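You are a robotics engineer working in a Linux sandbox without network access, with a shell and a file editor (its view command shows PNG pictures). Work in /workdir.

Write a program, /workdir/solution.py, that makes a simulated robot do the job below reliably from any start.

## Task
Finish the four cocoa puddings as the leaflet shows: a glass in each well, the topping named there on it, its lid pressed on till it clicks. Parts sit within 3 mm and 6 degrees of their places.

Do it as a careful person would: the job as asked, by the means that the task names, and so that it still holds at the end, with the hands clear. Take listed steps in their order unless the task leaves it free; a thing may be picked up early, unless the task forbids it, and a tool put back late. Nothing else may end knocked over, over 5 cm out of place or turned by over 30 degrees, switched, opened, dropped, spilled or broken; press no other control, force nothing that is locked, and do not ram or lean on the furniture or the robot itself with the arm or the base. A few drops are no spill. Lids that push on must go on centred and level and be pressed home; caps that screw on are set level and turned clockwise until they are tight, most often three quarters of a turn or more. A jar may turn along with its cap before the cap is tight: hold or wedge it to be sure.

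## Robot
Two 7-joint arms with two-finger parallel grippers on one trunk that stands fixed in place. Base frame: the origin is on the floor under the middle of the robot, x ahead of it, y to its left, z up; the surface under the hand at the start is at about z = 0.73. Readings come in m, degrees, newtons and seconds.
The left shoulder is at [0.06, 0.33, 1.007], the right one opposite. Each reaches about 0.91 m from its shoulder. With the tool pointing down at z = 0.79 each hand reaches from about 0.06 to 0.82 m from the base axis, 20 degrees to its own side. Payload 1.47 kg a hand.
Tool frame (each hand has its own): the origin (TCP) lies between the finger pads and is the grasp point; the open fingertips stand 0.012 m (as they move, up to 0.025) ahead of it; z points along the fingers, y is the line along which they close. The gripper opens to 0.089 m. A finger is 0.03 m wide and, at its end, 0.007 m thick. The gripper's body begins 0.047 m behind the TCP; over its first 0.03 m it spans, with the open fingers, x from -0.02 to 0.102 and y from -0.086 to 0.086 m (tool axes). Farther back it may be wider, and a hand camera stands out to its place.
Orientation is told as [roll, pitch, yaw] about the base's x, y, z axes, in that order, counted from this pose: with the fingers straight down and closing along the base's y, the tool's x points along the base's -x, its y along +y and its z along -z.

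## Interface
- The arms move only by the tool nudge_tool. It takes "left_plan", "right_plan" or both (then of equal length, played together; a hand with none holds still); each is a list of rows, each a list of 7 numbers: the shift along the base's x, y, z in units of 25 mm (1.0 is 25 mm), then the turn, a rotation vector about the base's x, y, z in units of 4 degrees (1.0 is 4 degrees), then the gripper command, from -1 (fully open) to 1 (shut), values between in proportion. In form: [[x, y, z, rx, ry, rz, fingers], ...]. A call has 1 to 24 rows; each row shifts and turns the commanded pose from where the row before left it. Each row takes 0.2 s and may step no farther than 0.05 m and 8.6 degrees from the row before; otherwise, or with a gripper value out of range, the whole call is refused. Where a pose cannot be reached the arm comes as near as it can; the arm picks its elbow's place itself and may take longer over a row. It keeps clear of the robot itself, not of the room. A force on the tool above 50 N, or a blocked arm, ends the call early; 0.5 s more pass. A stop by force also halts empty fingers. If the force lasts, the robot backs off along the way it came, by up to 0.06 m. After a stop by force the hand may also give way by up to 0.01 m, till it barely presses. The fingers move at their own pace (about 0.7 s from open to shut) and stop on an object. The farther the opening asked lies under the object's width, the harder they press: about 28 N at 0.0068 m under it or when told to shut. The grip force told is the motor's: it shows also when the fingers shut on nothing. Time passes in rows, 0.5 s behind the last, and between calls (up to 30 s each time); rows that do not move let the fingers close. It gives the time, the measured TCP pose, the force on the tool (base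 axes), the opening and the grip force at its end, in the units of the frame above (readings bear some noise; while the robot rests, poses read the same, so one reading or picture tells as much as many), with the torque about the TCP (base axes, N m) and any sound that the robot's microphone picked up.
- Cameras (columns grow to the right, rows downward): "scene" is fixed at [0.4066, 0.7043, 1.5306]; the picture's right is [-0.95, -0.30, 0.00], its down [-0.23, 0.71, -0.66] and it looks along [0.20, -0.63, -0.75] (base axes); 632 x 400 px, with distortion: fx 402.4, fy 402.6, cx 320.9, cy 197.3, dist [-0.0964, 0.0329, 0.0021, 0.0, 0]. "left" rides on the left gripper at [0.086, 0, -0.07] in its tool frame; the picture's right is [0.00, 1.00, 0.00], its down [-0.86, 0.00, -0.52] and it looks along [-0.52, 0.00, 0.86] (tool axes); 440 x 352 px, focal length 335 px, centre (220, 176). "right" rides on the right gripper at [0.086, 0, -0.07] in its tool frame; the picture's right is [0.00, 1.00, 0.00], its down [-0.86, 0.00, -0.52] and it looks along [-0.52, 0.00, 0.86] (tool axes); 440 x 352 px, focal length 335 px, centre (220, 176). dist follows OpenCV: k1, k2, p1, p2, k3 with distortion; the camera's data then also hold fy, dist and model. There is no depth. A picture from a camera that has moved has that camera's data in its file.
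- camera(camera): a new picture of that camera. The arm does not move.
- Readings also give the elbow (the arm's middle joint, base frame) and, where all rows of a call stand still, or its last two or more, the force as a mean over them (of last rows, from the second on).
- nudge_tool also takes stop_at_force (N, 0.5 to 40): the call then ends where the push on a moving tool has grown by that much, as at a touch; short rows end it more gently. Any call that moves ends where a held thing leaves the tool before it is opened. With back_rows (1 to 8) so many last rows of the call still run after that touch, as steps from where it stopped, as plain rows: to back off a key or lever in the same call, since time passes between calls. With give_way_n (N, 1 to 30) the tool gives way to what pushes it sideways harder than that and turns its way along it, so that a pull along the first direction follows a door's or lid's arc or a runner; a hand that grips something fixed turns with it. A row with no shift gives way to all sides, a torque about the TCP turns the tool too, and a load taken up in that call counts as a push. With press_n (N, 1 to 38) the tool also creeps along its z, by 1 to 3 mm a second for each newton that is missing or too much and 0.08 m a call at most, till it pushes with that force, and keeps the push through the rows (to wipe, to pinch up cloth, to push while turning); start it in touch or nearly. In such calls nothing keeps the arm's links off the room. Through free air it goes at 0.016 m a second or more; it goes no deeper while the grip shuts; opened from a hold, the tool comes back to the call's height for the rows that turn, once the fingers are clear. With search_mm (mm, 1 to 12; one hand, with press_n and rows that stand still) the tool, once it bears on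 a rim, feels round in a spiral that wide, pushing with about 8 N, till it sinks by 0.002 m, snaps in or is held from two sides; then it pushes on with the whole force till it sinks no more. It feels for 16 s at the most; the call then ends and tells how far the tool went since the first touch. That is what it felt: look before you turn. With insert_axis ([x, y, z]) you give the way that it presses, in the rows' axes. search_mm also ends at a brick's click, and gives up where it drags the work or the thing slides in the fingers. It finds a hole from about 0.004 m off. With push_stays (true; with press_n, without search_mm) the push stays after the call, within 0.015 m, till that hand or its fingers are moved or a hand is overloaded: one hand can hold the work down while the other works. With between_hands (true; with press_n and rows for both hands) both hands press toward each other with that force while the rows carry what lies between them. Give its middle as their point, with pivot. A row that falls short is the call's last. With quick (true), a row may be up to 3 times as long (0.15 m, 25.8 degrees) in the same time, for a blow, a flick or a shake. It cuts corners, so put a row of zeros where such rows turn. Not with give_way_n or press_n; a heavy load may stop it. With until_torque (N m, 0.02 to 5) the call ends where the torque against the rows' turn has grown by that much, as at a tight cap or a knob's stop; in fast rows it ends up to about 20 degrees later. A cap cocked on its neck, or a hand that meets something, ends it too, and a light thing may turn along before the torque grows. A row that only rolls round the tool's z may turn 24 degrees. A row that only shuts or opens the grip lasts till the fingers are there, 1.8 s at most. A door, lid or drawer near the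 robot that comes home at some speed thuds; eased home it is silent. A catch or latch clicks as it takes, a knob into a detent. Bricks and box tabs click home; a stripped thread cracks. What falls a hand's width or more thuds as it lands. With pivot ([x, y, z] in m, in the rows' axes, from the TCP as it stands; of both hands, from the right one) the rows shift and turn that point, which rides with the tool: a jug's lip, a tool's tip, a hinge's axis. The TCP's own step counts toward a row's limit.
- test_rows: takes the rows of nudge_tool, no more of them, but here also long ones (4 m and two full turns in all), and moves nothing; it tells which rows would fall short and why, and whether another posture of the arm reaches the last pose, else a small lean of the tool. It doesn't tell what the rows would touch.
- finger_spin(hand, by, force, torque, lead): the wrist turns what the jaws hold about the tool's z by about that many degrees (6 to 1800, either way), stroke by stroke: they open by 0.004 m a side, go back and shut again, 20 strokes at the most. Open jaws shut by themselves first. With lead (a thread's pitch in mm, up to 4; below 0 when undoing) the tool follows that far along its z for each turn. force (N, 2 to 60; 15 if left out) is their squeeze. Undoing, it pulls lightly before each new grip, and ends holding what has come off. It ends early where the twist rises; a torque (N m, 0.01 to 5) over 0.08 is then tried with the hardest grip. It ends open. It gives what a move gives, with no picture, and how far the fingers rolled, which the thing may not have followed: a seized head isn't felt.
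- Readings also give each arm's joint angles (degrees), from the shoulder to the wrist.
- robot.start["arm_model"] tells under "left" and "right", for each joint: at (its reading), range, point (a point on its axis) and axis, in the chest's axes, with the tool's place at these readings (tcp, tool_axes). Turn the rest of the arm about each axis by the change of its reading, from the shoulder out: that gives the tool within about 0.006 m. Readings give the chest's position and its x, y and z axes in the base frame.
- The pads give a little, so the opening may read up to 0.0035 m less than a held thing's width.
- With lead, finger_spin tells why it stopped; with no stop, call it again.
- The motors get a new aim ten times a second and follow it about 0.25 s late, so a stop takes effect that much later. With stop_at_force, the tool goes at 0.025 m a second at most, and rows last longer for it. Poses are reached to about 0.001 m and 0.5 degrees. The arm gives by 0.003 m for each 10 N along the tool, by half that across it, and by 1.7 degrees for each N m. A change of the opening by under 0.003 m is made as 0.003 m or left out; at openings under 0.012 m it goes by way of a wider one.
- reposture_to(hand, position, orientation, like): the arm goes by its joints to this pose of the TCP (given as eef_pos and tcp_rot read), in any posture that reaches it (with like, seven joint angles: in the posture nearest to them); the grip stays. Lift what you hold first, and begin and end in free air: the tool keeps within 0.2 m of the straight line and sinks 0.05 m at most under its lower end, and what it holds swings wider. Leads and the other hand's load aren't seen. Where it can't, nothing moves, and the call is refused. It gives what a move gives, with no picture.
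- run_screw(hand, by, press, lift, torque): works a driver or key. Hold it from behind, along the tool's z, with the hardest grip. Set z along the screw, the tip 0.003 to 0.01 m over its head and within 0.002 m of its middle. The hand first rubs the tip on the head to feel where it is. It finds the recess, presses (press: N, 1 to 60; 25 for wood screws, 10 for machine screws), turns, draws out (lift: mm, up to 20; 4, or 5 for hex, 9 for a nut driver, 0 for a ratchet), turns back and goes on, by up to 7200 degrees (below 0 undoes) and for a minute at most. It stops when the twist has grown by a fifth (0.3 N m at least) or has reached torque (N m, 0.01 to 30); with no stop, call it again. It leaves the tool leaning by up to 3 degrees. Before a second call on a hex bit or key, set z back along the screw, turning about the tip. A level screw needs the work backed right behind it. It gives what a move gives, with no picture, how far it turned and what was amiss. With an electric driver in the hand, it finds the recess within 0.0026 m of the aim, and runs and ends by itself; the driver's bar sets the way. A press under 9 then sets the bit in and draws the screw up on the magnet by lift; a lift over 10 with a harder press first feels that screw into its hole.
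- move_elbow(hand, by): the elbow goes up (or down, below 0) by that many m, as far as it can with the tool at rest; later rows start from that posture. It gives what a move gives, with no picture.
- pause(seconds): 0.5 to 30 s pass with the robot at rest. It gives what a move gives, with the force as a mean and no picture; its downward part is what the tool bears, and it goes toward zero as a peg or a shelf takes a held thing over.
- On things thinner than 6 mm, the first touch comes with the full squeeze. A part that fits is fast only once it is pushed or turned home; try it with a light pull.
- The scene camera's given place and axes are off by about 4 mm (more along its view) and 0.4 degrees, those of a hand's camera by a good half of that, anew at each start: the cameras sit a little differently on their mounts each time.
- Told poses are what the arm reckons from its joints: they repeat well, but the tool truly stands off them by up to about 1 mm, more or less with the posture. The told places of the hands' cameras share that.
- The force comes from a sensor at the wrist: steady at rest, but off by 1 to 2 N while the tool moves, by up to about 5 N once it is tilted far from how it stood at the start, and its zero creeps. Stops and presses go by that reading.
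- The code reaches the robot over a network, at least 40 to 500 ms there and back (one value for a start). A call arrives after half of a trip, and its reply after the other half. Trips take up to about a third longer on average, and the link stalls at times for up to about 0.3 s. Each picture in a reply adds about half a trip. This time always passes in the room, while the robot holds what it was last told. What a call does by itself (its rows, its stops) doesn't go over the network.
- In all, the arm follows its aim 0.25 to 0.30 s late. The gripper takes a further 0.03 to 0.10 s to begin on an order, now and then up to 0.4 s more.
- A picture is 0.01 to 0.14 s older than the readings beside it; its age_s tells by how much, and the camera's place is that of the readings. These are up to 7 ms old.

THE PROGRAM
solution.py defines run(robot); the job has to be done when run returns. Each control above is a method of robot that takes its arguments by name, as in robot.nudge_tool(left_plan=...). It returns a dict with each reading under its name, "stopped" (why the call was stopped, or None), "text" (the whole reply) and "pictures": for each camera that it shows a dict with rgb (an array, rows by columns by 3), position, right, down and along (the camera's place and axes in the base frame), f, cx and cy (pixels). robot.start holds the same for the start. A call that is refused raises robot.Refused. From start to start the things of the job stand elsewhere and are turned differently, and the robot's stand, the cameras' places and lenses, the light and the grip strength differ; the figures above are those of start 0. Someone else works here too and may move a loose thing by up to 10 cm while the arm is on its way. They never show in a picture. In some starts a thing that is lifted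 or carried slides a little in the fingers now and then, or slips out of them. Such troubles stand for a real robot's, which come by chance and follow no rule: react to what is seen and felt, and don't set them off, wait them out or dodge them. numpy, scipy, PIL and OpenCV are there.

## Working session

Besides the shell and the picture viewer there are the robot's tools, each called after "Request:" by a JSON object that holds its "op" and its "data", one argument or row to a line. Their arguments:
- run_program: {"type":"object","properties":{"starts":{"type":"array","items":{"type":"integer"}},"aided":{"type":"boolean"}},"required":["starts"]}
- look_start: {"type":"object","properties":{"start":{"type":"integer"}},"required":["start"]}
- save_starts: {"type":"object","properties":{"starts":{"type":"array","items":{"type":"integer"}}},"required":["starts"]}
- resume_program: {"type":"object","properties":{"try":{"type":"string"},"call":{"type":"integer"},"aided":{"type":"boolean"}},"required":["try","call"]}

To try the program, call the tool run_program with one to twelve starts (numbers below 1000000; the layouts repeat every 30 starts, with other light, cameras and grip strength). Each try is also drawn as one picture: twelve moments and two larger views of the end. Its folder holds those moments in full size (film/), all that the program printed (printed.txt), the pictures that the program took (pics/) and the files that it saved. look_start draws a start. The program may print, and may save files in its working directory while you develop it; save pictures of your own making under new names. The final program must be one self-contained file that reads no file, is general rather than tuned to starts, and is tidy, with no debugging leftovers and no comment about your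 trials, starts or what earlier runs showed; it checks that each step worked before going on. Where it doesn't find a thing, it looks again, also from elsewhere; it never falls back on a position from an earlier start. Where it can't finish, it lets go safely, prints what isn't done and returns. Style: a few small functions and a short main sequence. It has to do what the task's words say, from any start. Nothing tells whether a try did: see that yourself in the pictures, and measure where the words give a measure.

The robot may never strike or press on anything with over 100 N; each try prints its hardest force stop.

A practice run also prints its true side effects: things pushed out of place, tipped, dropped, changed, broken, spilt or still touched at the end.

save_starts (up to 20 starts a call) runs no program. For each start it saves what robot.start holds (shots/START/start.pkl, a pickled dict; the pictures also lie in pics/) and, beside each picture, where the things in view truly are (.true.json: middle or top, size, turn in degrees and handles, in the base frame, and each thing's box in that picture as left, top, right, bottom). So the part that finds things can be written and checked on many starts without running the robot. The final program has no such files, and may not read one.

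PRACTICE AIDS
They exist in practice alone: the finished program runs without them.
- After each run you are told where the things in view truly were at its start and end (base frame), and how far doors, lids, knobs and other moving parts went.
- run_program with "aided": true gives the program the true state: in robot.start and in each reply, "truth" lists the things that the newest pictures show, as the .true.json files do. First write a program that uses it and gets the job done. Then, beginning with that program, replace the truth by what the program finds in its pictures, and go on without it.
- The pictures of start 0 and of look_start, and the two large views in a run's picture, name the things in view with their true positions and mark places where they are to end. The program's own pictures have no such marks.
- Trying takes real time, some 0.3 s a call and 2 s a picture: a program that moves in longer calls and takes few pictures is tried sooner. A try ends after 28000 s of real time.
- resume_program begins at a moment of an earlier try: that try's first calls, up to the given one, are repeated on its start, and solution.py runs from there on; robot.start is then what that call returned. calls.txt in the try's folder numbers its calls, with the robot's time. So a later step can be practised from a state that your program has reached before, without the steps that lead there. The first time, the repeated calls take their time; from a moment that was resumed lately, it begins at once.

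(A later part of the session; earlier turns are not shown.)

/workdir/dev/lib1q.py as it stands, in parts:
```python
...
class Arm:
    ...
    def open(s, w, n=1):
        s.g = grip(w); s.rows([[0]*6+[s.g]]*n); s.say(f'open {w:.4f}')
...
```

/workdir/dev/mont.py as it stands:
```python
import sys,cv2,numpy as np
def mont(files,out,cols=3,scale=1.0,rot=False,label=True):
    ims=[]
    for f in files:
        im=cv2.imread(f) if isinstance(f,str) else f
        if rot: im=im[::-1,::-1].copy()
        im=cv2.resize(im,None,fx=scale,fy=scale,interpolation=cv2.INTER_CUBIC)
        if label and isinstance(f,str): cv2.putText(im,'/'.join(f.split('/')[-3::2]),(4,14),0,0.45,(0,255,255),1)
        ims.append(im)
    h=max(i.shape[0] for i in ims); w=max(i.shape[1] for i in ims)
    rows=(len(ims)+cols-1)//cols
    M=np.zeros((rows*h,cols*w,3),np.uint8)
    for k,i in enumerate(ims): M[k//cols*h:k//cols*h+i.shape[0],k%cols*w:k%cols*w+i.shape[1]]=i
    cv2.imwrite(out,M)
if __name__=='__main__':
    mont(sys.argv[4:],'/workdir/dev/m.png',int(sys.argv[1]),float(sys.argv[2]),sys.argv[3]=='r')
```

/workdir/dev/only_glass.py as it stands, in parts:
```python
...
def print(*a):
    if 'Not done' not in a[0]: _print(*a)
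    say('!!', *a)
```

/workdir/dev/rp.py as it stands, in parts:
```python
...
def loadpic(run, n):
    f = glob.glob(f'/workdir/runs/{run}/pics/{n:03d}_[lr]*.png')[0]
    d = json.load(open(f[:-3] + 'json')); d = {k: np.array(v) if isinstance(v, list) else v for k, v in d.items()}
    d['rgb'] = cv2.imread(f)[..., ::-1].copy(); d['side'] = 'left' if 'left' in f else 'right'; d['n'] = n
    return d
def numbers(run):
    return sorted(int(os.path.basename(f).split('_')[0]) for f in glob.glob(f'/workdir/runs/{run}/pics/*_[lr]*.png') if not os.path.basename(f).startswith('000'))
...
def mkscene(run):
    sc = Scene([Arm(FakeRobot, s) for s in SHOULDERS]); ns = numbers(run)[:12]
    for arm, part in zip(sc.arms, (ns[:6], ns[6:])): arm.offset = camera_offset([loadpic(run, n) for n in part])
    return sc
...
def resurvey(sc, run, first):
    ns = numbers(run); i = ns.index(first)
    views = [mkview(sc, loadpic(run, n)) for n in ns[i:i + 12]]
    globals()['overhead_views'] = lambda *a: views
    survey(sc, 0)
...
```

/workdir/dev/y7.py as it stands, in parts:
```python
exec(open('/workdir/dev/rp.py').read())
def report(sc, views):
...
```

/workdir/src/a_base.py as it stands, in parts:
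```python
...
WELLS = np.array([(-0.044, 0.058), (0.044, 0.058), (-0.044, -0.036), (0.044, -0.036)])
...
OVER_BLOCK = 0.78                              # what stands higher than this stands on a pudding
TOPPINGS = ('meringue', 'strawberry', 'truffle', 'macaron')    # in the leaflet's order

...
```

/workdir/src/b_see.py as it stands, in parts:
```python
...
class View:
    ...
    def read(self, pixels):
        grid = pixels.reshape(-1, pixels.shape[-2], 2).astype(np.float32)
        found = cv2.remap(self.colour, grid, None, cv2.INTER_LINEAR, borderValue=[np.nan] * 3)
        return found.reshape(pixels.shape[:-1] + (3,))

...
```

```bash
cd /workdir && sed -n 860,1266p solution.py
```

```text
    marble = at_height(laid(frame(BLOCK_SIZE, -0.004), scene.block), BLOCK_TOP)
    return np.nanmedian([view.sample(inside)[:, 0].mean() - np.nanmedian(view.sample(marble)[:, 0])
                         for view in views]) > 0.14


def find_things(scene, views):
    """The likeliest places of as many things of each kind as are still to be served."""
    free = scene.before_leaflet(at_height(GRID, TABLE)) > 0.005
    level, things = scene.level(GRID), []
    for name in KINDS:
        score = np.zeros(level.shape)
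        for foot in (0.737, BLOCK_TOP, WELL_FLOOR + PUDDING_TOP)[:2 + (name != 'glass' and any(scene.served))]:
            here = abs(level - foot) < 0.008
            score[here] = np.nan_to_num(np.nanmax(roundness(views, Thing(name, foot * UP), GRID), 0))[here]
        for well, (centre, names) in enumerate(zip(laid(WELLS, scene.block), scene.served)):
            if len(names) > layer(name):
                score[distance(GRID, centre) < 0.04] = 0
            elif name == 'glass' and well_is_taken(scene, views, well):
                score[distance(GRID, centre) < 0.002] = 0.8
        score *= (score > (0.25 if name == 'lid' else 0.4)) / 2 ** scene.doubts(name, GRID)
        for _ in range((1 if name in TOPPINGS else 4) - sum(name in names for names in scene.served)):
            place = GRID.reshape(-1, 2)[(score * free).argmax()]
            if (score * free).any():
                things.append(Thing(name, at_height(place, scene.level(place))))
                free &= distance(GRID, place) > things[-1].radius + 0.008
    return things


def survey(scene, shift):
    """Finds everything on the table afresh."""
    views = overhead_views(scene, shift)
    block, share = find_block(views)
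    if share < 0.3:
        raise Mishap('the marble block is not in sight')
    scene.block, scene.boards, scene.leaflet = block, find_boards(views), find_leaflet(views)
    scene.menu = scene.menu or read_labels(views, block)
    scene.loose, scene.known = find_things(scene, views), True


def close_views(scene, thing):
    """Pictures of a thing from three sides, as the hand turns about an axis that points at it."""
    options, target = [], thing.at(thing.kind.shape[:, 1].mean())
    for arm, (tilt, aside, away) in itertools.product(
            scene.arms, combos(range(0, 51, 5), (-20, 0, 20), mm(85, 105, 125, 150))):
        axes = tilted(arm.bearing(thing.foot) + aside, tilt, np.array([-100, 0, 100]))
        poses = Pose(target - away * axes[..., 2], axes)
        cost = arm.strain(poses).max() + (tilt / 20) ** 2 + away / 0.015
        options.append((cost, arm, list(map(Pose, *poses))))
    for cost, arm, poses in sorted(options, key=lambda option: option[0]):
        sweep = [placed(hand_points(OPEN), arm.path(a, b, 1)) for a, b in itertools.pairwise(poses)]
        if cost < np.inf and scene.gap(np.concatenate(sweep)).min() > 0.008:
            views = []
            for pose in poses:
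                (arm.move if views else scene.use(arm).travel)(pose)
                views.append(arm.look())
            return views
    raise Mishap(f'no hand can get a close look at the {thing.name}')


def first_guess(scene, views, thing, axes):
    """The likeliest rough pose with one of these axes, near the thing's place and off other things."""
    grid, guesses = patch(thing.middle), []
    near = distance(grid, thing.middle) < 0.03
    for other in scene.things():
        if other is not thing and (other.name != 'glass' or thing.name == 'glass'):
            near &= (distance(grid, other.middle) > other.radius) | (thing.name == 'lid' != other.name)
    for level, axis in itertools.product(scene.levels(thing.middle, 0.03), axes):
        model = Thing(thing.name, (level + extent(thing.kind.body, -axis[2])) * UP, axis)
        score = np.nan_to_num(np.nanmean(roundness(views, model, grid), 0))
        score *= near & (abs(scene.level(grid) - level) < 0.02)
        model.foot[:2] = grid.reshape(-1, 2)[score.argmax()] - model.middle[:2]
        guesses.append((score.max(), model))
    return max(guesses, key=lambda guess: guess[0])[1]


def locate(scene, views, thing):
    """The pose of a thing that is expected within a few centimetres of this one's place."""
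    fits, standing, fallen = [], [UP], leaned(np.vstack([circle(16) * lean for lean in (50, 68, 90)]))
    for axes in (standing, fallen) if thing.name == 'glass' else (standing,):
        model = first_guess(scene, views, thing, axes)
        with contextlib.suppress(Mishap):
            fits.append(fit_thing(views, model, scene.levels(model.middle, thing.radius + 0.005)))
    found, misfit = max(fits, key=lambda fit: likeness(views, fit[0]), default=(None, np.inf))
    if misfit > 1.3:
        raise Mishap(f'no {thing.name} is seen where it is looked for')
    if found.name == 'lid' and found.foot[2] > scene.levels(found.foot, found.radius).max() + 0.02:
        raise Mishap('a lid lies upside down')
    return right_way_round(views, found) if found.kind is FALLEN_GLASS else found


# ---------------------------------------------------------------- planning a move

# A way to hold a thing is the hand's yaw and tilt to the thing's own axis, and the place of the
# thing's waist on the pads: how far along the tool's x, and how far behind the fingertips.
YAWS = np.arange(0, 360, 10)
ALONG, DEEP = mm(-12, -8, -4, 0, 4), mm(1, 2.5, 5)
Move = namedtuple('Move', 'cost arm grasp opening release')


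def chosen(poses, index):
    return Pose(poses.point[index], poses.axes[index])


def holding(thing, ways):
    """The tool's pose for each of these ways to hold the thing."""
    yaw, tilt, along, deep = ways.T
    axes = Rotation.align_vectors(thing.axis, UP)[0].as_matrix() @ tilted(yaw, tilt)
    waist = np.stack([along, 0 * along, fingertip(thing.kind.width) - deep], -1)
    return Pose(thing.at(thing.kind.waist) - np.einsum('nij,nj->ni', axes, waist), axes)


def insecurity(thing, ways):
    """The cost of each way: a hold near a pad's edge is weak, and pads must stay off a lid's ring."""
    _, tilt, along, deep = ways.T
    way = np.radians(tilt)
    corner = thing.kind.waist - deep * np.cos(way) - abs(0.016 * np.sin(way)) - along * np.sin(way)
    cost = 0.0012 / deep + 0.004 / (0.016 - abs(along))
    return np.where((corner < 0.0098) & (thing.name == 'lid'), np.inf, cost)


def difficulty(scene, poses, opening, skip=None):
    """For each arm and pose: the arm's strain, plus a price on every close shave."""
    strain = np.array([arm.strain(poses) for arm in scene.arms])
    gap = np.where(np.isfinite(strain).any(0), 1.0, -1.0)
    for points in (hand_points(opening)[::23], hand_points(opening)):
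        left = gap > -0.0003
        gap[left] = scene.gap(placed(points, chosen(poses, left)), skip).min(-1, initial=1)
    price = (np.maximum(0.003 - gap, 0) / 0.001) ** 2 + 60 * (gap < 0.0007)
    return strain + np.where(gap > -0.0003, price, np.inf)


def grasps(scene, thing, ways):
    """Poses for these ways, their cost for each arm, and the opening to come down with."""
    spare = 0.012 if thing.name not in TOPPINGS else 0.005 if thing.foot[2] > OVER_BLOCK else 0.007
    poses, opening = holding(thing, ways), thing.kind.width + spare
    return poses, difficulty(scene, poses, opening, thing) + insecurity(thing, ways), opening


def parting(thing):
    """The opening at which a thing is let go."""
    return thing.kind.width + (0.004 if thing.name in TOPPINGS else 0.012)


def plan_serving(scene, thing, seat):
    """The easiest move that takes an upright thing straight to its seat."""
    ways = combos(YAWS, np.arange(-10, 56, 5), ALONG, DEEP)
    picks, pick_costs, opening = grasps(scene, thing, ways)
    puts = holding(seat, ways)
    put_costs = difficulty(scene, puts, parting(thing), thing) + (ways[:, 1] / 35) ** 2
    costs = np.array([pick_costs, put_costs]).reshape(2, 2, len(YAWS), -1)
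    total = costs.min(2).sum(0)
    side, hold = np.unravel_index(total.argmin(), total.shape)
    pick, put = costs[:, side, :, hold].argmin(-1) * total.shape[1] + hold
    return Move(total.min(), scene.arms[side], chosen(picks, pick), opening, chosen(puts, put))


def free_spots(scene, thing):
    """Flat places away from other things and not far from the block, and the cost of each."""
    spots = combos(np.arange(0.41, 0.76, 0.02), np.arange(-0.44, 0.45, 0.02))
    around = spots[:, None] + np.vstack([circle(16) * (thing.radius + r) for r in mm(0, 15, 30)])
    level = scene.level(around)
    room = scene.gap(at_height(around, 0) + (level[..., None] + 0.009) * UP, thing).min(-1)
    cramped = np.min([distance(spots, arm.shoulder) for arm in scene.arms], 0) < 0.44
    cost = (distance(spots, scene.block) / 0.3) ** 2 + 1000 * (0.009 - room)
    cost += 6 * (np.ptp(level, axis=1) > 0) + 6 * (level[:, 0] > BOARD_TOP) + 3 * cramped
    best = np.argsort(cost)[:90]
    return np.c_[spots, level[:, 0]][best], cost[best]


def setting_down(thing, ways):
    """For each way: the tool's best tilt to set the thing down, the height of its waist over the
    ground then, and the cost of the lean that is left and of the drop."""
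    kind, tilts = thing.kind, np.arange(-25, 71, 5)
    ups, lean = tilted(0, tilts)[:, 2], ways[:, 1:2] - tilts
    standing = extent(kind.body - (0, kind.waist), -np.cos(np.radians(lean)))
    waist = np.stack([ways[:, 2], 0 * ways[:, 2], fingertip(kind.width) - ways[:, 3]], -1)
    height = np.maximum(waist @ ups.T - (hand_points(kind.width) @ ups.T).min(0) + 0.0025, standing)
    harmless = 15 if thing.name in TOPPINGS else 5
    cost = (lean / harmless) ** 2 + ((height - standing) / 0.004) ** 2 + (tilts / 50) ** 2
    best = np.arange(len(ways)), cost.argmin(1)
    return tilts[best[1]], height[best], cost[best]


def plan_staging(scene, thing):
    """The easiest move that stands a thing on a free spot, as upright as it can be got."""
    ways = combos(YAWS, np.arange(-180, 180, 5), ALONG, DEEP)
    rises = holding(thing, ways).axes[:, 2]
    ways = ways[(abs(rises[:, 1]) < 0.45) & (rises[:, 2] < -0.3)]
    picks, costs, opening = grasps(scene, thing, ways)
    tilts, heights, set_costs = setting_down(thing, ways)
    side, way = np.unravel_index((costs + set_costs).argmin(), costs.shape)
    grasp, axes = chosen(picks, way), tilted(YAWS[::2], tilts[way])
    waist = (thing.at(thing.kind.waist) - grasp.point) @ grasp.axes
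    spots, spot_costs = free_spots(scene, thing)
    points = spots[:, None] + heights[way] * UP - axes @ waist
    puts = Pose(points.reshape(-1, 3), np.vstack([axes] * len(spots)))
    put_costs = difficulty(scene, puts, parting(thing), thing)[side] + np.repeat(spot_costs, len(axes))
    release = chosen(puts, put_costs.argmin())
    return Move(costs[side, way] + put_costs.min(), scene.arms[side], grasp, opening, release)


# ---------------------------------------------------------------- handling

def grip(arm, thing):
    """Closes on the thing; on soft food a little further each time, till it is just felt."""
    width = thing.kind.width
    if thing.name in TOPPINGS:
        for opening in width + np.arange(0.001, -0.003, -0.0003):
            arm.fingers(opening + 0.0035, opening)
            if arm.reading('grip_force') > 0.55:
                return True
        return False
    arm.fingers(width + 0.001, width - 0.003, width - 0.007)
    return arm.reading('grip_force') > 4


def pick(scene, move, thing):
    """Grips the thing, after a last look at it from between the fingers."""
    arm, grasp = scene.use(move.arm), move.grasp
    above = thing.hull()[:, 2].max() + 0.008 - placed(hand_points(move.opening), grasp)[:, 2].min()
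    way_out = unit(UP - grasp.axes[2, 1] * grasp.axes[:, 1]) * above
    arm.travel(shifted(grasp, way_out), move.opening)
    seen = refit(arm.look(), thing)
    if not arm.creep(shifted(grasp, seen.foot - thing.foot), way_out):
        arm.fail(grasp, f'met something beside the {thing.name}')
    if not grip(arm, thing):
        arm.fail(grasp, f'did not feel the {thing.name}')
    point, axes = arm.source = arm.pose
    thing.foot = seen.foot - axes[:, 1] * ((seen.at(thing.kind.waist) - point) @ axes[:, 1])
    arm.load, arm.clicked = thing, False


def carry(scene, arm, *stops):
    """Lifts the load just high enough for the way over these poses, and takes it over the first."""
    start, hanging = arm.pose, arm.load.hull() - arm.load.kind.sag * UP
    points = np.vstack([hand_points(arm.opening), (hanging - start.point) @ start.axes])
    for height in max(pose.point[2] for pose in (start, *stops)) + np.arange(0.02, 0.2, 0.005):
        route = [raised(pose, height) for pose in (start, *stops)]
        swept = [placed(points, arm.path(a, b, 0.015)) for a, b in itertools.pairwise(route)]
        if scene.gap(np.concatenate(swept), arm.load).min() > 0.005:
            break
    arm.move(route[0], 0.01)
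    arm.move(route[1], 0.02)


def let_go(arm):
    thing, arm.load = arm.load, None
    arm.fingers(parting(thing))
    arm.glide(shifted(arm.pose, 0.03 * UP), step=0.006)


def set_down(arm, release):
    arm.glide(release, 0.003, stop_at_force=3)
    let_go(arm)


def set_aside(scene, thing):
    """Stands a thing that leans, lies or is hard to get at on a free spot."""
    cost, arm, grasp, _, release = move = plan_staging(scene, thing)
    if not np.isfinite(cost):
        raise Mishap(f'no hand can take the {thing.name} where it is')
    pick(scene, move, thing)
    if grasp.axes[:, 2] @ release.axes[:, 2] > 0.7:
        carry(scene, arm, release)
    else:
        arm.travel(shifted(release, 0.02 * UP), arm.opening)
    set_down(arm, release)


def sighting(scene, release, thing):
    """A pose near the release from which the camera sees the block's labels above what is held.
    A glass keeps to its own side of the block, so that it need not be lifted over its neighbour."""
    eye, ray = release.point + release.axes @ CAMERA, release.axes @ (CAMERA_AXES[2] - 0.2 * CAMERA_AXES[1])
    spot = eye + ray * (BLOCK_TOP - 0.05 - eye[2]) / ray[2]
    shift = (laid(LABELS, scene.block).mean(0) - spot[:2]) * (1, 0.3 if thing.name == 'glass' else 1)
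    return shifted(release, at_height(shift, 0.015))


def put_in_place(scene, move, thing, well):
    """Takes the thing to its seat, with a last look at the block, and presses it home if it is a lid."""
    arm, axes = move.arm, move.release.axes
    pick(scene, move, thing)
    carry(scene, arm, sighting(scene, move.release, thing), move.release)
    view = arm.look()
    view.hide(np.vstack([thing.hull(), thing.hull() - thing.kind.sag * UP]))
    scene.check_block([view])
    inside = (thing.foot - arm.pose.point) @ arm.pose.axes
    goal = Pose(scene.seat(thing.name, well).foot - arm.drift - axes @ inside, axes)
    arm.move(raised(goal, arm.pose.point[2]), 0.02)
    arm.creep(goal, 0.03 * UP)
    if thing.name == 'glass' and thing.foot[2] > WELL_FLOOR + 0.01:
        arm.nudge(np.zeros((10, 6)), press_n=8, search_mm=6, insert_axis=[0, 0, -1])
    for force in (26, 36):
        if thing.name == 'lid' and not arm.clicked:
            arm.nudge(np.zeros((10, 6)), press_n=force, insert_axis=[0, 0, -1])
    let_go(arm)


def back_off(scene):
    """After a mishap, each hand puts back what it still holds, opens and rises."""
    for arm in scene.arms:
        with contextlib.suppress(Mishap):
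            if arm.load:
                arm.travel(shifted(arm.source, 0.02 * UP), arm.opening)
        with contextlib.suppress(Mishap):
            if arm.load:
                set_down(arm, shifted(arm.pose, (arm.source.point - arm.pose.point) * UP))
        arm.fingers(min(arm.opening + 0.004, OPEN))
        arm.rise()


# ---------------------------------------------------------------- the job

def find(scene, name, well):
    """The loose thing of this kind that is nearest to the well, measured from close by."""
    things = [thing for thing in scene.loose if thing.name == name]
    if not things:
        raise Mishap(f'no {name} is in sight')
    place = scene.seat(name, well).foot
    thing = min(things, key=lambda thing: (scene.doubts(name, thing.foot), distance(thing.foot, place)))
    scene.decoys.append(Thing(name, thing.foot))
    views = close_views(scene, thing)
    found = locate(scene, views, thing)
    scene.decoys.pop()
    thing.foot, thing.axis = found.foot, found.axis
    if distance(thing.foot, place) < 0.015:
        scene.check_block(views)
    return thing


def serve(scene, name, well):
    """Gets a thing of this kind to its seat at the well: a lid till it clicks, others till seen there."""
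    placer, tolerance = None, 0.004 if name == 'glass' else 0.0012
    for _ in range(8):
        thing, seat = find(scene, name, well), scene.seat(name, well)
        off = np.linalg.norm(thing.foot - seat.foot)
        if placer and name != 'lid' and off < 0.004:
            placer.drift += (thing.foot - seat.foot) / 2
        if name != 'lid' and thing.lean < 1 and off < tolerance:
            break
        move = plan_serving(scene, thing, seat) if thing.lean < 1 else None
        if move and move.cost < (50 if thing.handled else 12):
            put_in_place(scene, move, thing, well)
            placer, tolerance = move.arm, tolerance + 0.0003
            if name == 'lid' and placer.clicked:
                break
        else:
            set_aside(scene, thing)
        thing.handled = True
    else:
        raise Mishap(f'the {name} does not stay in its place')
    if name == 'glass':
        scene.play[well] = np.clip(0.8 * (thing.foot - seat.foot)[:2], -0.0015, 0.0015)
    scene.loose.remove(thing)
    scene.served[well].append(name)


def make_room(scene):
    """Sets aside the toppings that no hand could take once the glasses stand in the wells."""
    later = copy.copy(scene)
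    later.served = [['glass'] for _ in WELLS]
    for thing in scene.loose:
        if thing.name in TOPPINGS and min(distance(laid(WELLS, scene.block), thing.foot)) < 0.13:
            if plan_staging(later, find(scene, thing.name, 0)).cost > 12:
                set_aside(scene, thing)


def last_look(scene):
    """Strikes off every lid that does not show on its glass, seen from high above."""
    arm = min(scene.arms, key=lambda arm: distance(arm.shoulder, scene.block))
    scene.use(arm).travel(overhead(scene.block[:2]))
    views = [arm.look()]
    for well, names in enumerate(scene.served):
        if 'lid' in names and likeness(views, scene.seat('lid', well)) < 0.2:
            names.remove('lid')


def attempt(scene, step, *arguments):
    """Does a step. After a mishap it starts over from a new survey, then also from other places."""
    for shift in np.outer((0, 0, 1, -1, 0, 1), mm(25, 40)):
        try:
            if not scene.known:
                survey(scene, shift)
            return step(scene, *arguments)
        except (Mishap, ValueError) as mishap:
            print(f'Trying again: {mishap}')
            scene.known = False
            back_off(scene)


def run(robot):
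    warnings.simplefilter('ignore', RuntimeWarning)      # means over hidden pixels are meant to be NaN
    scene = Scene([Arm(robot, side) for side in SHOULDERS])
    attempt(scene, make_room)
    if scene.menu is None:
        return print('Not done: all four puddings')
    centres, glass_board = laid(WELLS, scene.block), scene.boards[1][0]
    wells = np.argsort(-2 * centres[:, 0] - distance(centres, glass_board))       # the farthest first
    glasses, lids = ([(name, well) for well in wells] for name in ('glass', 'lid'))
    toppings = [(name, scene.menu.index(name)) for name in TOPPINGS]
    for name, well in 2 * glasses + 2 * toppings + 2 * lids:      # what fails gets a second turn
        if len(scene.served[well]) == layer(name):
            attempt(scene, serve, name, well)
    attempt(scene, last_look)
    for name, well in glasses + toppings + lids:
        if name not in scene.served[well]:
            print(f'Not done: the {name} of the {scene.menu[well]} pudding')
```

View /workdir/runs/026_start193/film.png

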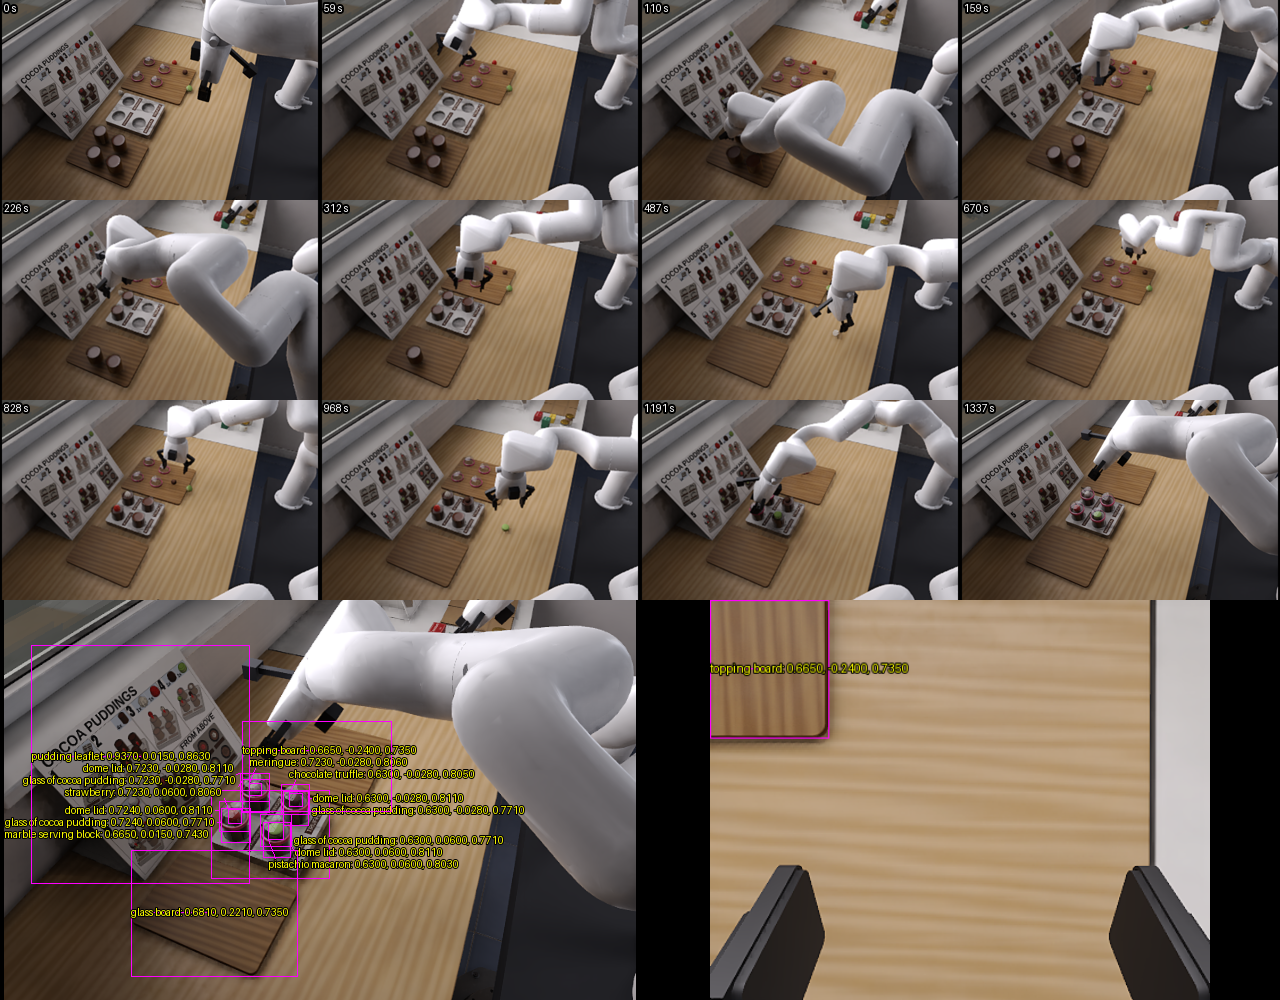

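View /workdir/runs/026_start195/film.png

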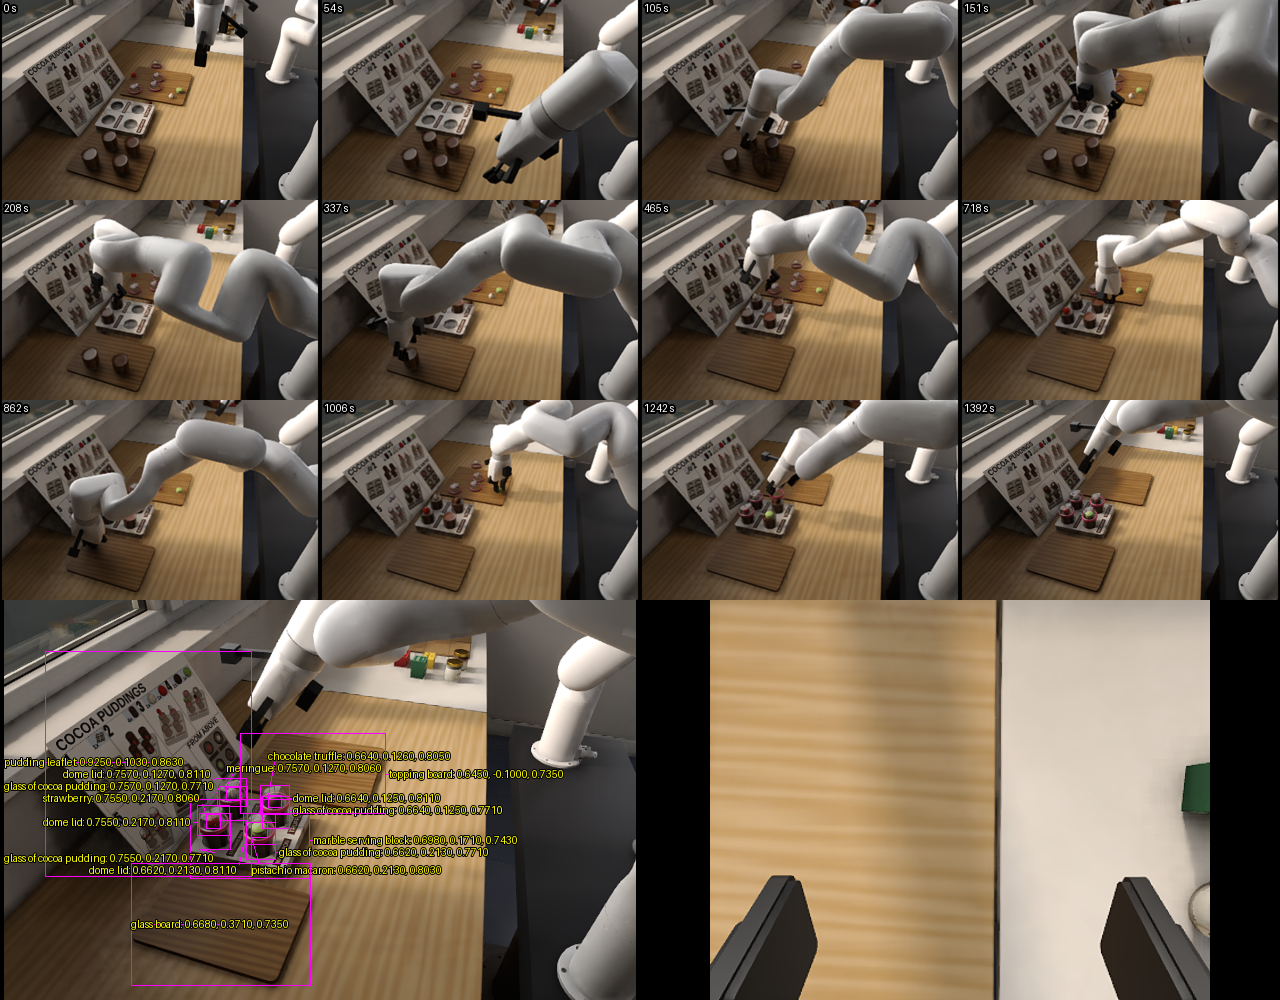

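```bash
cd /workdir && for s in 193 195; do echo "== $s"; ls runs/026_start$s/pics | grep png | wc -l; grep -n "camera" runs/026_start$s/calls.txt | cut -c1-110 | awk 'NR>=40' | head -75; done; ls dev; sed -n 1,60p dev/rp.py
```

```text
== 193
131
187:187 332.0 s camera
189:189 335.6 s camera
191:191 339.2 s camera
197:197 352.1 s camera
209:209 368.8 s camera
225:225 390.4 s camera
227:227 394.0 s camera
229:229 397.6 s camera
235:235 411.5 s camera
237:237 415.1 s camera
239:239 418.7 s camera
246:246 434.4 s camera
273:273 483.9 s camera
275:275 487.5 s camera
277:277 491.1 s camera
285:285 507.1 s camera
313:313 555.0 s camera
315:315 558.6 s camera
317:317 562.1 s camera
325:325 579.9 s camera
342:342 604.0 s camera
359:359 629.3 s camera
361:361 632.9 s camera
363:363 636.5 s camera
368:368 647.5 s camera
370:370 651.1 s camera
372:372 654.7 s camera
379:379 669.7 s camera
392:392 690.5 s camera
410:410 716.3 s camera
412:412 719.8 s camera
414:414 723.4 s camera
420:420 737.9 s camera
422:422 741.5 s camera
424:424 745.1 s camera
431:431 760.6 s camera
438:438 770.4 s camera
440:440 773.0 s camera
442:442 775.1 s camera
444:444 778.0 s camera
446:446 780.7 s camera
448:448 782.5 s camera
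451:451 786.7 s camera
453:453 788.7 s camera
455:455 791.7 s camera
457:457 793.7 s camera
459:459 796.4 s camera
461:461 798.2 s camera
465:465 828.5 s camera
467:467 832.1 s camera
469:469 835.7 s camera
476:476 851.1 s camera
490:490 870.7 s camera
506:506 892.5 s camera
508:508 896.1 s camera
510:510 899.9 s camera
515:515 911.4 s camera
517:517 915.0 s camera
519:519 918.6 s camera
526:526 933.9 s camera
548:548 971.0 s camera
550:550 974.6 s camera
552:552 978.2 s camera
560:560 999.6 s camera
574:574 1019.2 s camera
590:590 1041.8 s camera
592:592 1045.5 s camera
594:594 1049.0 s camera
600:600 1062.7 s camera
602:602 1066.4 s camera
604:604 1070.0 s camera
611:611 1083.7 s camera
621:621 1101.5 s camera
639:639 1131.2 s camera
641:641 1134.8 s camera
== 195
139
182:182 316.3 s camera
184:184 319.7 s camera
186:186 323.3 s camera
192:192 335.7 s camera
204:204 351.8 s camera
219:219 373.6 s camera
221:221 377.0 s camera
223:223 380.5 s camera
228:228 391.8 s camera
230:230 395.2 s camera
232:232 398.7 s camera
239:239 412.7 s camera
255:255 435.1 s camera
272:272 458.2 s camera
274:274 461.6 s camera
276:276 465.1 s camera
282:282 474.8 s camera
298:298 495.0 s camera
315:315 518.4 s camera
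317:317 521.9 s camera
319:319 525.3 s camera
325:325 540.3 s camera
327:327 543.8 s camera
329:329 547.5 s camera
336:336 561.3 s camera
363:363 606.8 s camera
365:365 610.2 s camera
367:367 613.7 s camera
374:374 628.9 s camera
388:388 646.4 s camera
404:404 668.2 s camera
406:406 671.6 s camera
408:408 675.3 s camera
413:413 686.0 s camera
415:415 689.4 s camera
417:417 692.9 s camera
424:424 706.6 s camera
451:451 751.8 s camera
453:453 755.3 s camera
455:455 758.7 s camera
459:459 765.2 s camera
461:461 767.0 s camera
463:463 769.0 s camera
465:465 771.8 s camera
467:467 774.4 s camera
469:469 776.2 s camera
472:472 780.4 s camera
474:474 782.3 s camera
476:476 784.4 s camera
478:478 787.0 s camera
480:480 789.5 s camera
482:482 791.3 s camera
487:487 825.6 s camera
489:489 829.1 s camera
491:491 832.5 s camera
498:498 845.1 s camera
526:526 891.9 s camera
528:528 895.3 s camera
530:530 898.8 s camera
537:537 912.4 s camera
553:553 935.0 s camera
569:569 956.0 s camera
571:571 959.5 s camera
573:573 963.0 s camera
578:578 973.3 s camera
580:580 976.7 s camera
582:582 980.2 s camera
589:589 995.6 s camera
601:601 1012.8 s camera
617:617 1033.7 s camera
619:619 1037.2 s camera
621:621 1040.7 s camera
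627:627 1055.1 s camera
629:629 1058.5 s camera
631:631 1062.0 s camera
D.pkl
brief.sh
build.sh
cases169.pkl
d1.py
d2.py
d3.py
d4.py
d5.py
d6.py
d7.py
drop.py
drop2.py
ed.py
exp2.py
exp3.py
exp4.py
exp5.py
exp6.py
exp7.py
exp8.py
exp9.py
final.sh
gl1.pkl
layouts.py
lib0.py
lib1.py
lib1q.py
log.py
log2.py
m.png
m1.png
m2.png
mont.py
only_glass.py
rp.py
solution_v022.py
solution_v025.py
src_v022
t1.py
t2.py
t3.py
t4.py
t5.py
t6.py
tru.pkl
u1.py
u2.py
u3.py
u4.py
u5.py
u6.py
u7.py
u8.py
u9.py
v1.py
v2.py
v3.py
v4.py
v5.py
v6.py
v7.py
v8.py
vis.py
w1.py
w2.py
x1.py
x2.py
x3.py
y1.py
y2.py
y3.py
y4.py
y5.py
y6.py
y7.py
y8.py
y9.py
z1.npy
z1.py
z2.py
z3.py
z4.py
z5.py
z6.py
z7.py
# offline replay helpers
import sys, json, glob, warnings, os, pickle
import numpy as np, cv2
warnings.simplefilter('ignore')
sys.path.insert(0, '/workdir/dev')
src = ''.join(open(f).read() for f in sorted(glob.glob('/workdir/src/*.py')))
exec(compile(src, 'sol', 'exec'), globals())
from mont import mont
np.set_printoptions(suppress=True, linewidth=200, precision=3)
def loadpic(run, n):
    f = glob.glob(f'/workdir/runs/{run}/pics/{n:03d}_[lr]*.png')[0]
    d = json.load(open(f[:-3] + 'json')); d = {k: np.array(v) if isinstance(v, list) else v for k, v in d.items()}
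    d['rgb'] = cv2.imread(f)[..., ::-1].copy(); d['side'] = 'left' if 'left' in f else 'right'; d['n'] = n
    return d
def numbers(run):
    return sorted(int(os.path.basename(f).split('_')[0]) for f in glob.glob(f'/workdir/runs/{run}/pics/*_[lr]*.png') if not os.path.basename(f).startswith('000'))
class FakeRobot:
    start = {'left_width': OPEN, 'right_width': OPEN}
def mkscene(run):
    sc = Scene([Arm(FakeRobot, s) for s in SHOULDERS]); ns = numbers(run)[:12]
    for arm, part in zip(sc.arms, (ns[:6], ns[6:])): arm.offset = camera_offset([loadpic(run, n) for n in part])
    return sc
def mkview(sc, pic, width=OPEN):
    arm = sc.arms[pic['side'] == 'right']; arm.reply = {f'{arm.side}_width': width}
    v = arm.view(pic); v.rgb = pic['rgb']; v.n = pic.get('n'); return v
def resurvey(sc, run, first):
    ns = numbers(run); i = ns.index(first)
    views = [mkview(sc, loadpic(run, n)) for n in ns[i:i + 12]]
    globals()['overhead_views'] = lambda *a: views
    survey(sc, 0)
def overlay(view, things, gain=1.8, half=90):
    im = np.clip(view.rgb[..., ::-1] * gain, 0, 255).astype(np.uint8); k = 2
    im = cv2.resize(im, None, fx=k, fy=k, interpolation=cv2.INTER_CUBIC)
    for t, col in zip(things, [(0, 255, 0), (255, 255, 0), (0, 255, 255), (255, 0, 255)]):
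        for ring in t.kind.body if t.name != 'glass' else mm((26, 0), (26, 62), (24.2, 54)):
            p = (view.project(t.rings([ring])) + 0.5) * k - 0.5
            cv2.polylines(im, [(p * 16).round().astype(np.int32)], True, col, 1, cv2.LINE_AA, 4)
    c = (view.project(things[0].middle) * k).astype(int); h = half * k
    im = cv2.copyMakeBorder(im, h, h, h, h, cv2.BORDER_CONSTANT); c = np.clip(c, 0, (879, 703))
    im = im[c[1]:c[1] + 2 * h, c[0]:c[0] + 2 * h].copy()
    cv2.putText(im, str(view.n), (4, 14), 0, 0.45, (0, 255, 255), 1)
    return im
```

```bash
cd /workdir && cat > dev/chk_retry.py <<'E'
exec(open('/workdir/dev/rp.py').read())
for run, again, close in (('026_start193', 438, (420,422,424,431)), ('026_start195', 459, (413,415,417,424,451,453,455,487,489,491,498))):
    ns = numbers(run)
    print(run, [n for n in ns if 400 < n < 540])
    sc = mkscene(run); resurvey(sc, run, ns[0])
    print(' first', [(t.name, t.foot.round(3).tolist()) for t in sc.loose if t.name in TOPPINGS])
    first = [n for n in ns if n >= again][0]
    sc.served = [['glass'] for _ in WELLS]
    for nm in ('meringue', 'strawberry'): sc.served[sc.menu.index(nm)].append(nm)
    resurvey(sc, run, first)
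    print(' again', [(t.name, t.foot.round(3).tolist()) for t in sc.loose if t.name in TOPPINGS])
    ims = []
    for n in close:
        n = [m for m in ns if m >= n][0]
        im = np.clip(loadpic(run, n)['rgb'][..., ::-1] * 1.5, 0, 255).astype(np.uint8)
        cv2.putText(im, f'{run[-3:]} call {n}', (4, 16), 0, 0.55, (0, 255, 255), 1); ims.append(im)
    while len(ims) % 4: ims.append(ims[0] * 0)
    cv2.imwrite(f'/workdir/dev/retry_{run[-3:]}.png', np.vstack([np.hstack(ims[i:i + 4]) for i in range(0, len(ims), 4)]))
E
python3 dev/chk_retry.py; sed -n 424,458p runs/026_start195/calls.txt | cut -c1-200
```

```text
026_start193 [403, 406, 408, 413, 415, 417, 425, 438, 457, 459, 461, 467, 469, 472, 479, 486, 488, 490, 492, 494, 496, 500, 502, 504, 506, 508, 510, 515, 517, 519, 526]
 first [('strawberry', [0.64, -0.386, 0.73]), ('macaron', [0.504, -0.22, 0.73]), ('meringue', [0.794, -0.08, 0.73]), ('truffle', [0.56, -0.32, 0.74])]
 again [('macaron', [0.51, -0.222, 0.73]), ('truffle', [0.558, -0.32, 0.74])]
026_start195 [407, 410, 412, 419, 434, 450, 452, 454, 460, 462, 464, 471, 499, 501, 504, 508, 510, 512, 514, 516, 518, 521, 523, 525, 527, 529, 531, 537, 539]
 first [('strawberry', [0.778, -0.122, 0.74]), ('macaron', [0.526, -0.058, 0.74]), ('meringue', [0.552, -0.01, 0.74]), ('truffle', [0.636, 0.064, 0.73])]
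 again [('macaron', [0.63, -0.002, 0.74]), ('truffle', [0.638, 0.064, 0.74])]
424 706.6 s camera
425 707.6 s nudge_tool
426 708.9 s nudge_tool
427 710.1 s nudge_tool
428 711.4 s nudge_tool
429 712.3 s nudge_tool
430 713.8 s nudge_tool
431 715.1 s nudge_tool
432 716.5 s nudge_tool
433 718.0 s nudge_tool
434 719.3 s nudge_tool
435 721.1 s nudge_tool
436 722.4 s nudge_tool
437 723.9 s nudge_tool
438 725.3 s nudge_tool
439 728.3 s reposture_to
440 729.6 s nudge_tool
441 734.1 s nudge_tool
442 736.2 s nudge_tool
443 737.5 s nudge_tool
444 739.4 s nudge_tool
445 740.7 s nudge_tool
446 742.0 s nudge_tool
447 743.4 s nudge_tool
448 748.3 s reposture_to
449 749.6 s nudge_tool
450 751.7 s nudge_tool
451 751.8 s camera
452 755.1 s nudge_tool
453 755.3 s camera
454 758.6 s nudge_tool
455 758.7 s camera
456 759.9 s nudge_tool
457 761.3 s nudge_tool
458 765.1 s reposture_to
```

```bash
cd /workdir && cat > dev/chk_retry.py <<'E'
exec(open('/workdir/dev/rp.py').read())
for run, again, close in (('026_start193', 438, (420,422,424,431,465,467,469,476)), ('026_start195', 459, (413,415,417,424,451,453,455,487,489,491,498,526))):
    ns = numbers(run)
    calls = [int(l.split()[0]) for l in open(f'/workdir/runs/{run}/calls.txt') if l.strip().endswith('camera')]
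    print(run, len(ns), len(calls)); P = dict(zip(calls, ns))
    sc = mkscene(run); resurvey(sc, run, ns[0])
    print(' first', [(t.name, t.foot.round(3).tolist()) for t in sc.loose if t.name in TOPPINGS])
    sc.served = [['glass'] for _ in WELLS]
    for nm in ('meringue', 'strawberry'): sc.served[sc.menu.index(nm)].append(nm)
    resurvey(sc, run, P[again])
    print(' again', [(t.name, t.foot.round(3).tolist()) for t in sc.loose if t.name in TOPPINGS])
    ims = []
    for n in close:
        im = np.clip(loadpic(run, P[n])['rgb'][..., ::-1] * 1.5, 0, 255).astype(np.uint8)
        cv2.putText(im, f'{run[-3:]} call {n}', (4, 16), 0, 0.55, (0, 255, 255), 1); ims.append(im)
    cv2.imwrite(f'/workdir/dev/retry_{run[-3:]}.png', np.vstack([np.hstack(ims[i:i + 4]) for i in range(0, len(ims), 4)]))
E
python3 dev/chk_retry.py
```

```text
026_start193 128 128
 first [('strawberry', [0.64, -0.386, 0.73]), ('macaron', [0.504, -0.22, 0.73]), ('meringue', [0.794, -0.08, 0.73]), ('truffle', [0.56, -0.32, 0.74])]
 again [('macaron', [0.504, -0.22, 0.73]), ('truffle', [0.586, -0.23, 0.74])]
026_start195 136 136
 first [('strawberry', [0.778, -0.122, 0.74]), ('macaron', [0.526, -0.058, 0.74]), ('meringue', [0.552, -0.01, 0.74]), ('truffle', [0.636, 0.064, 0.73])]
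 again [('macaron', [0.526, -0.06, 0.74]), ('truffle', [0.76, 0.34, 0.74])]
```

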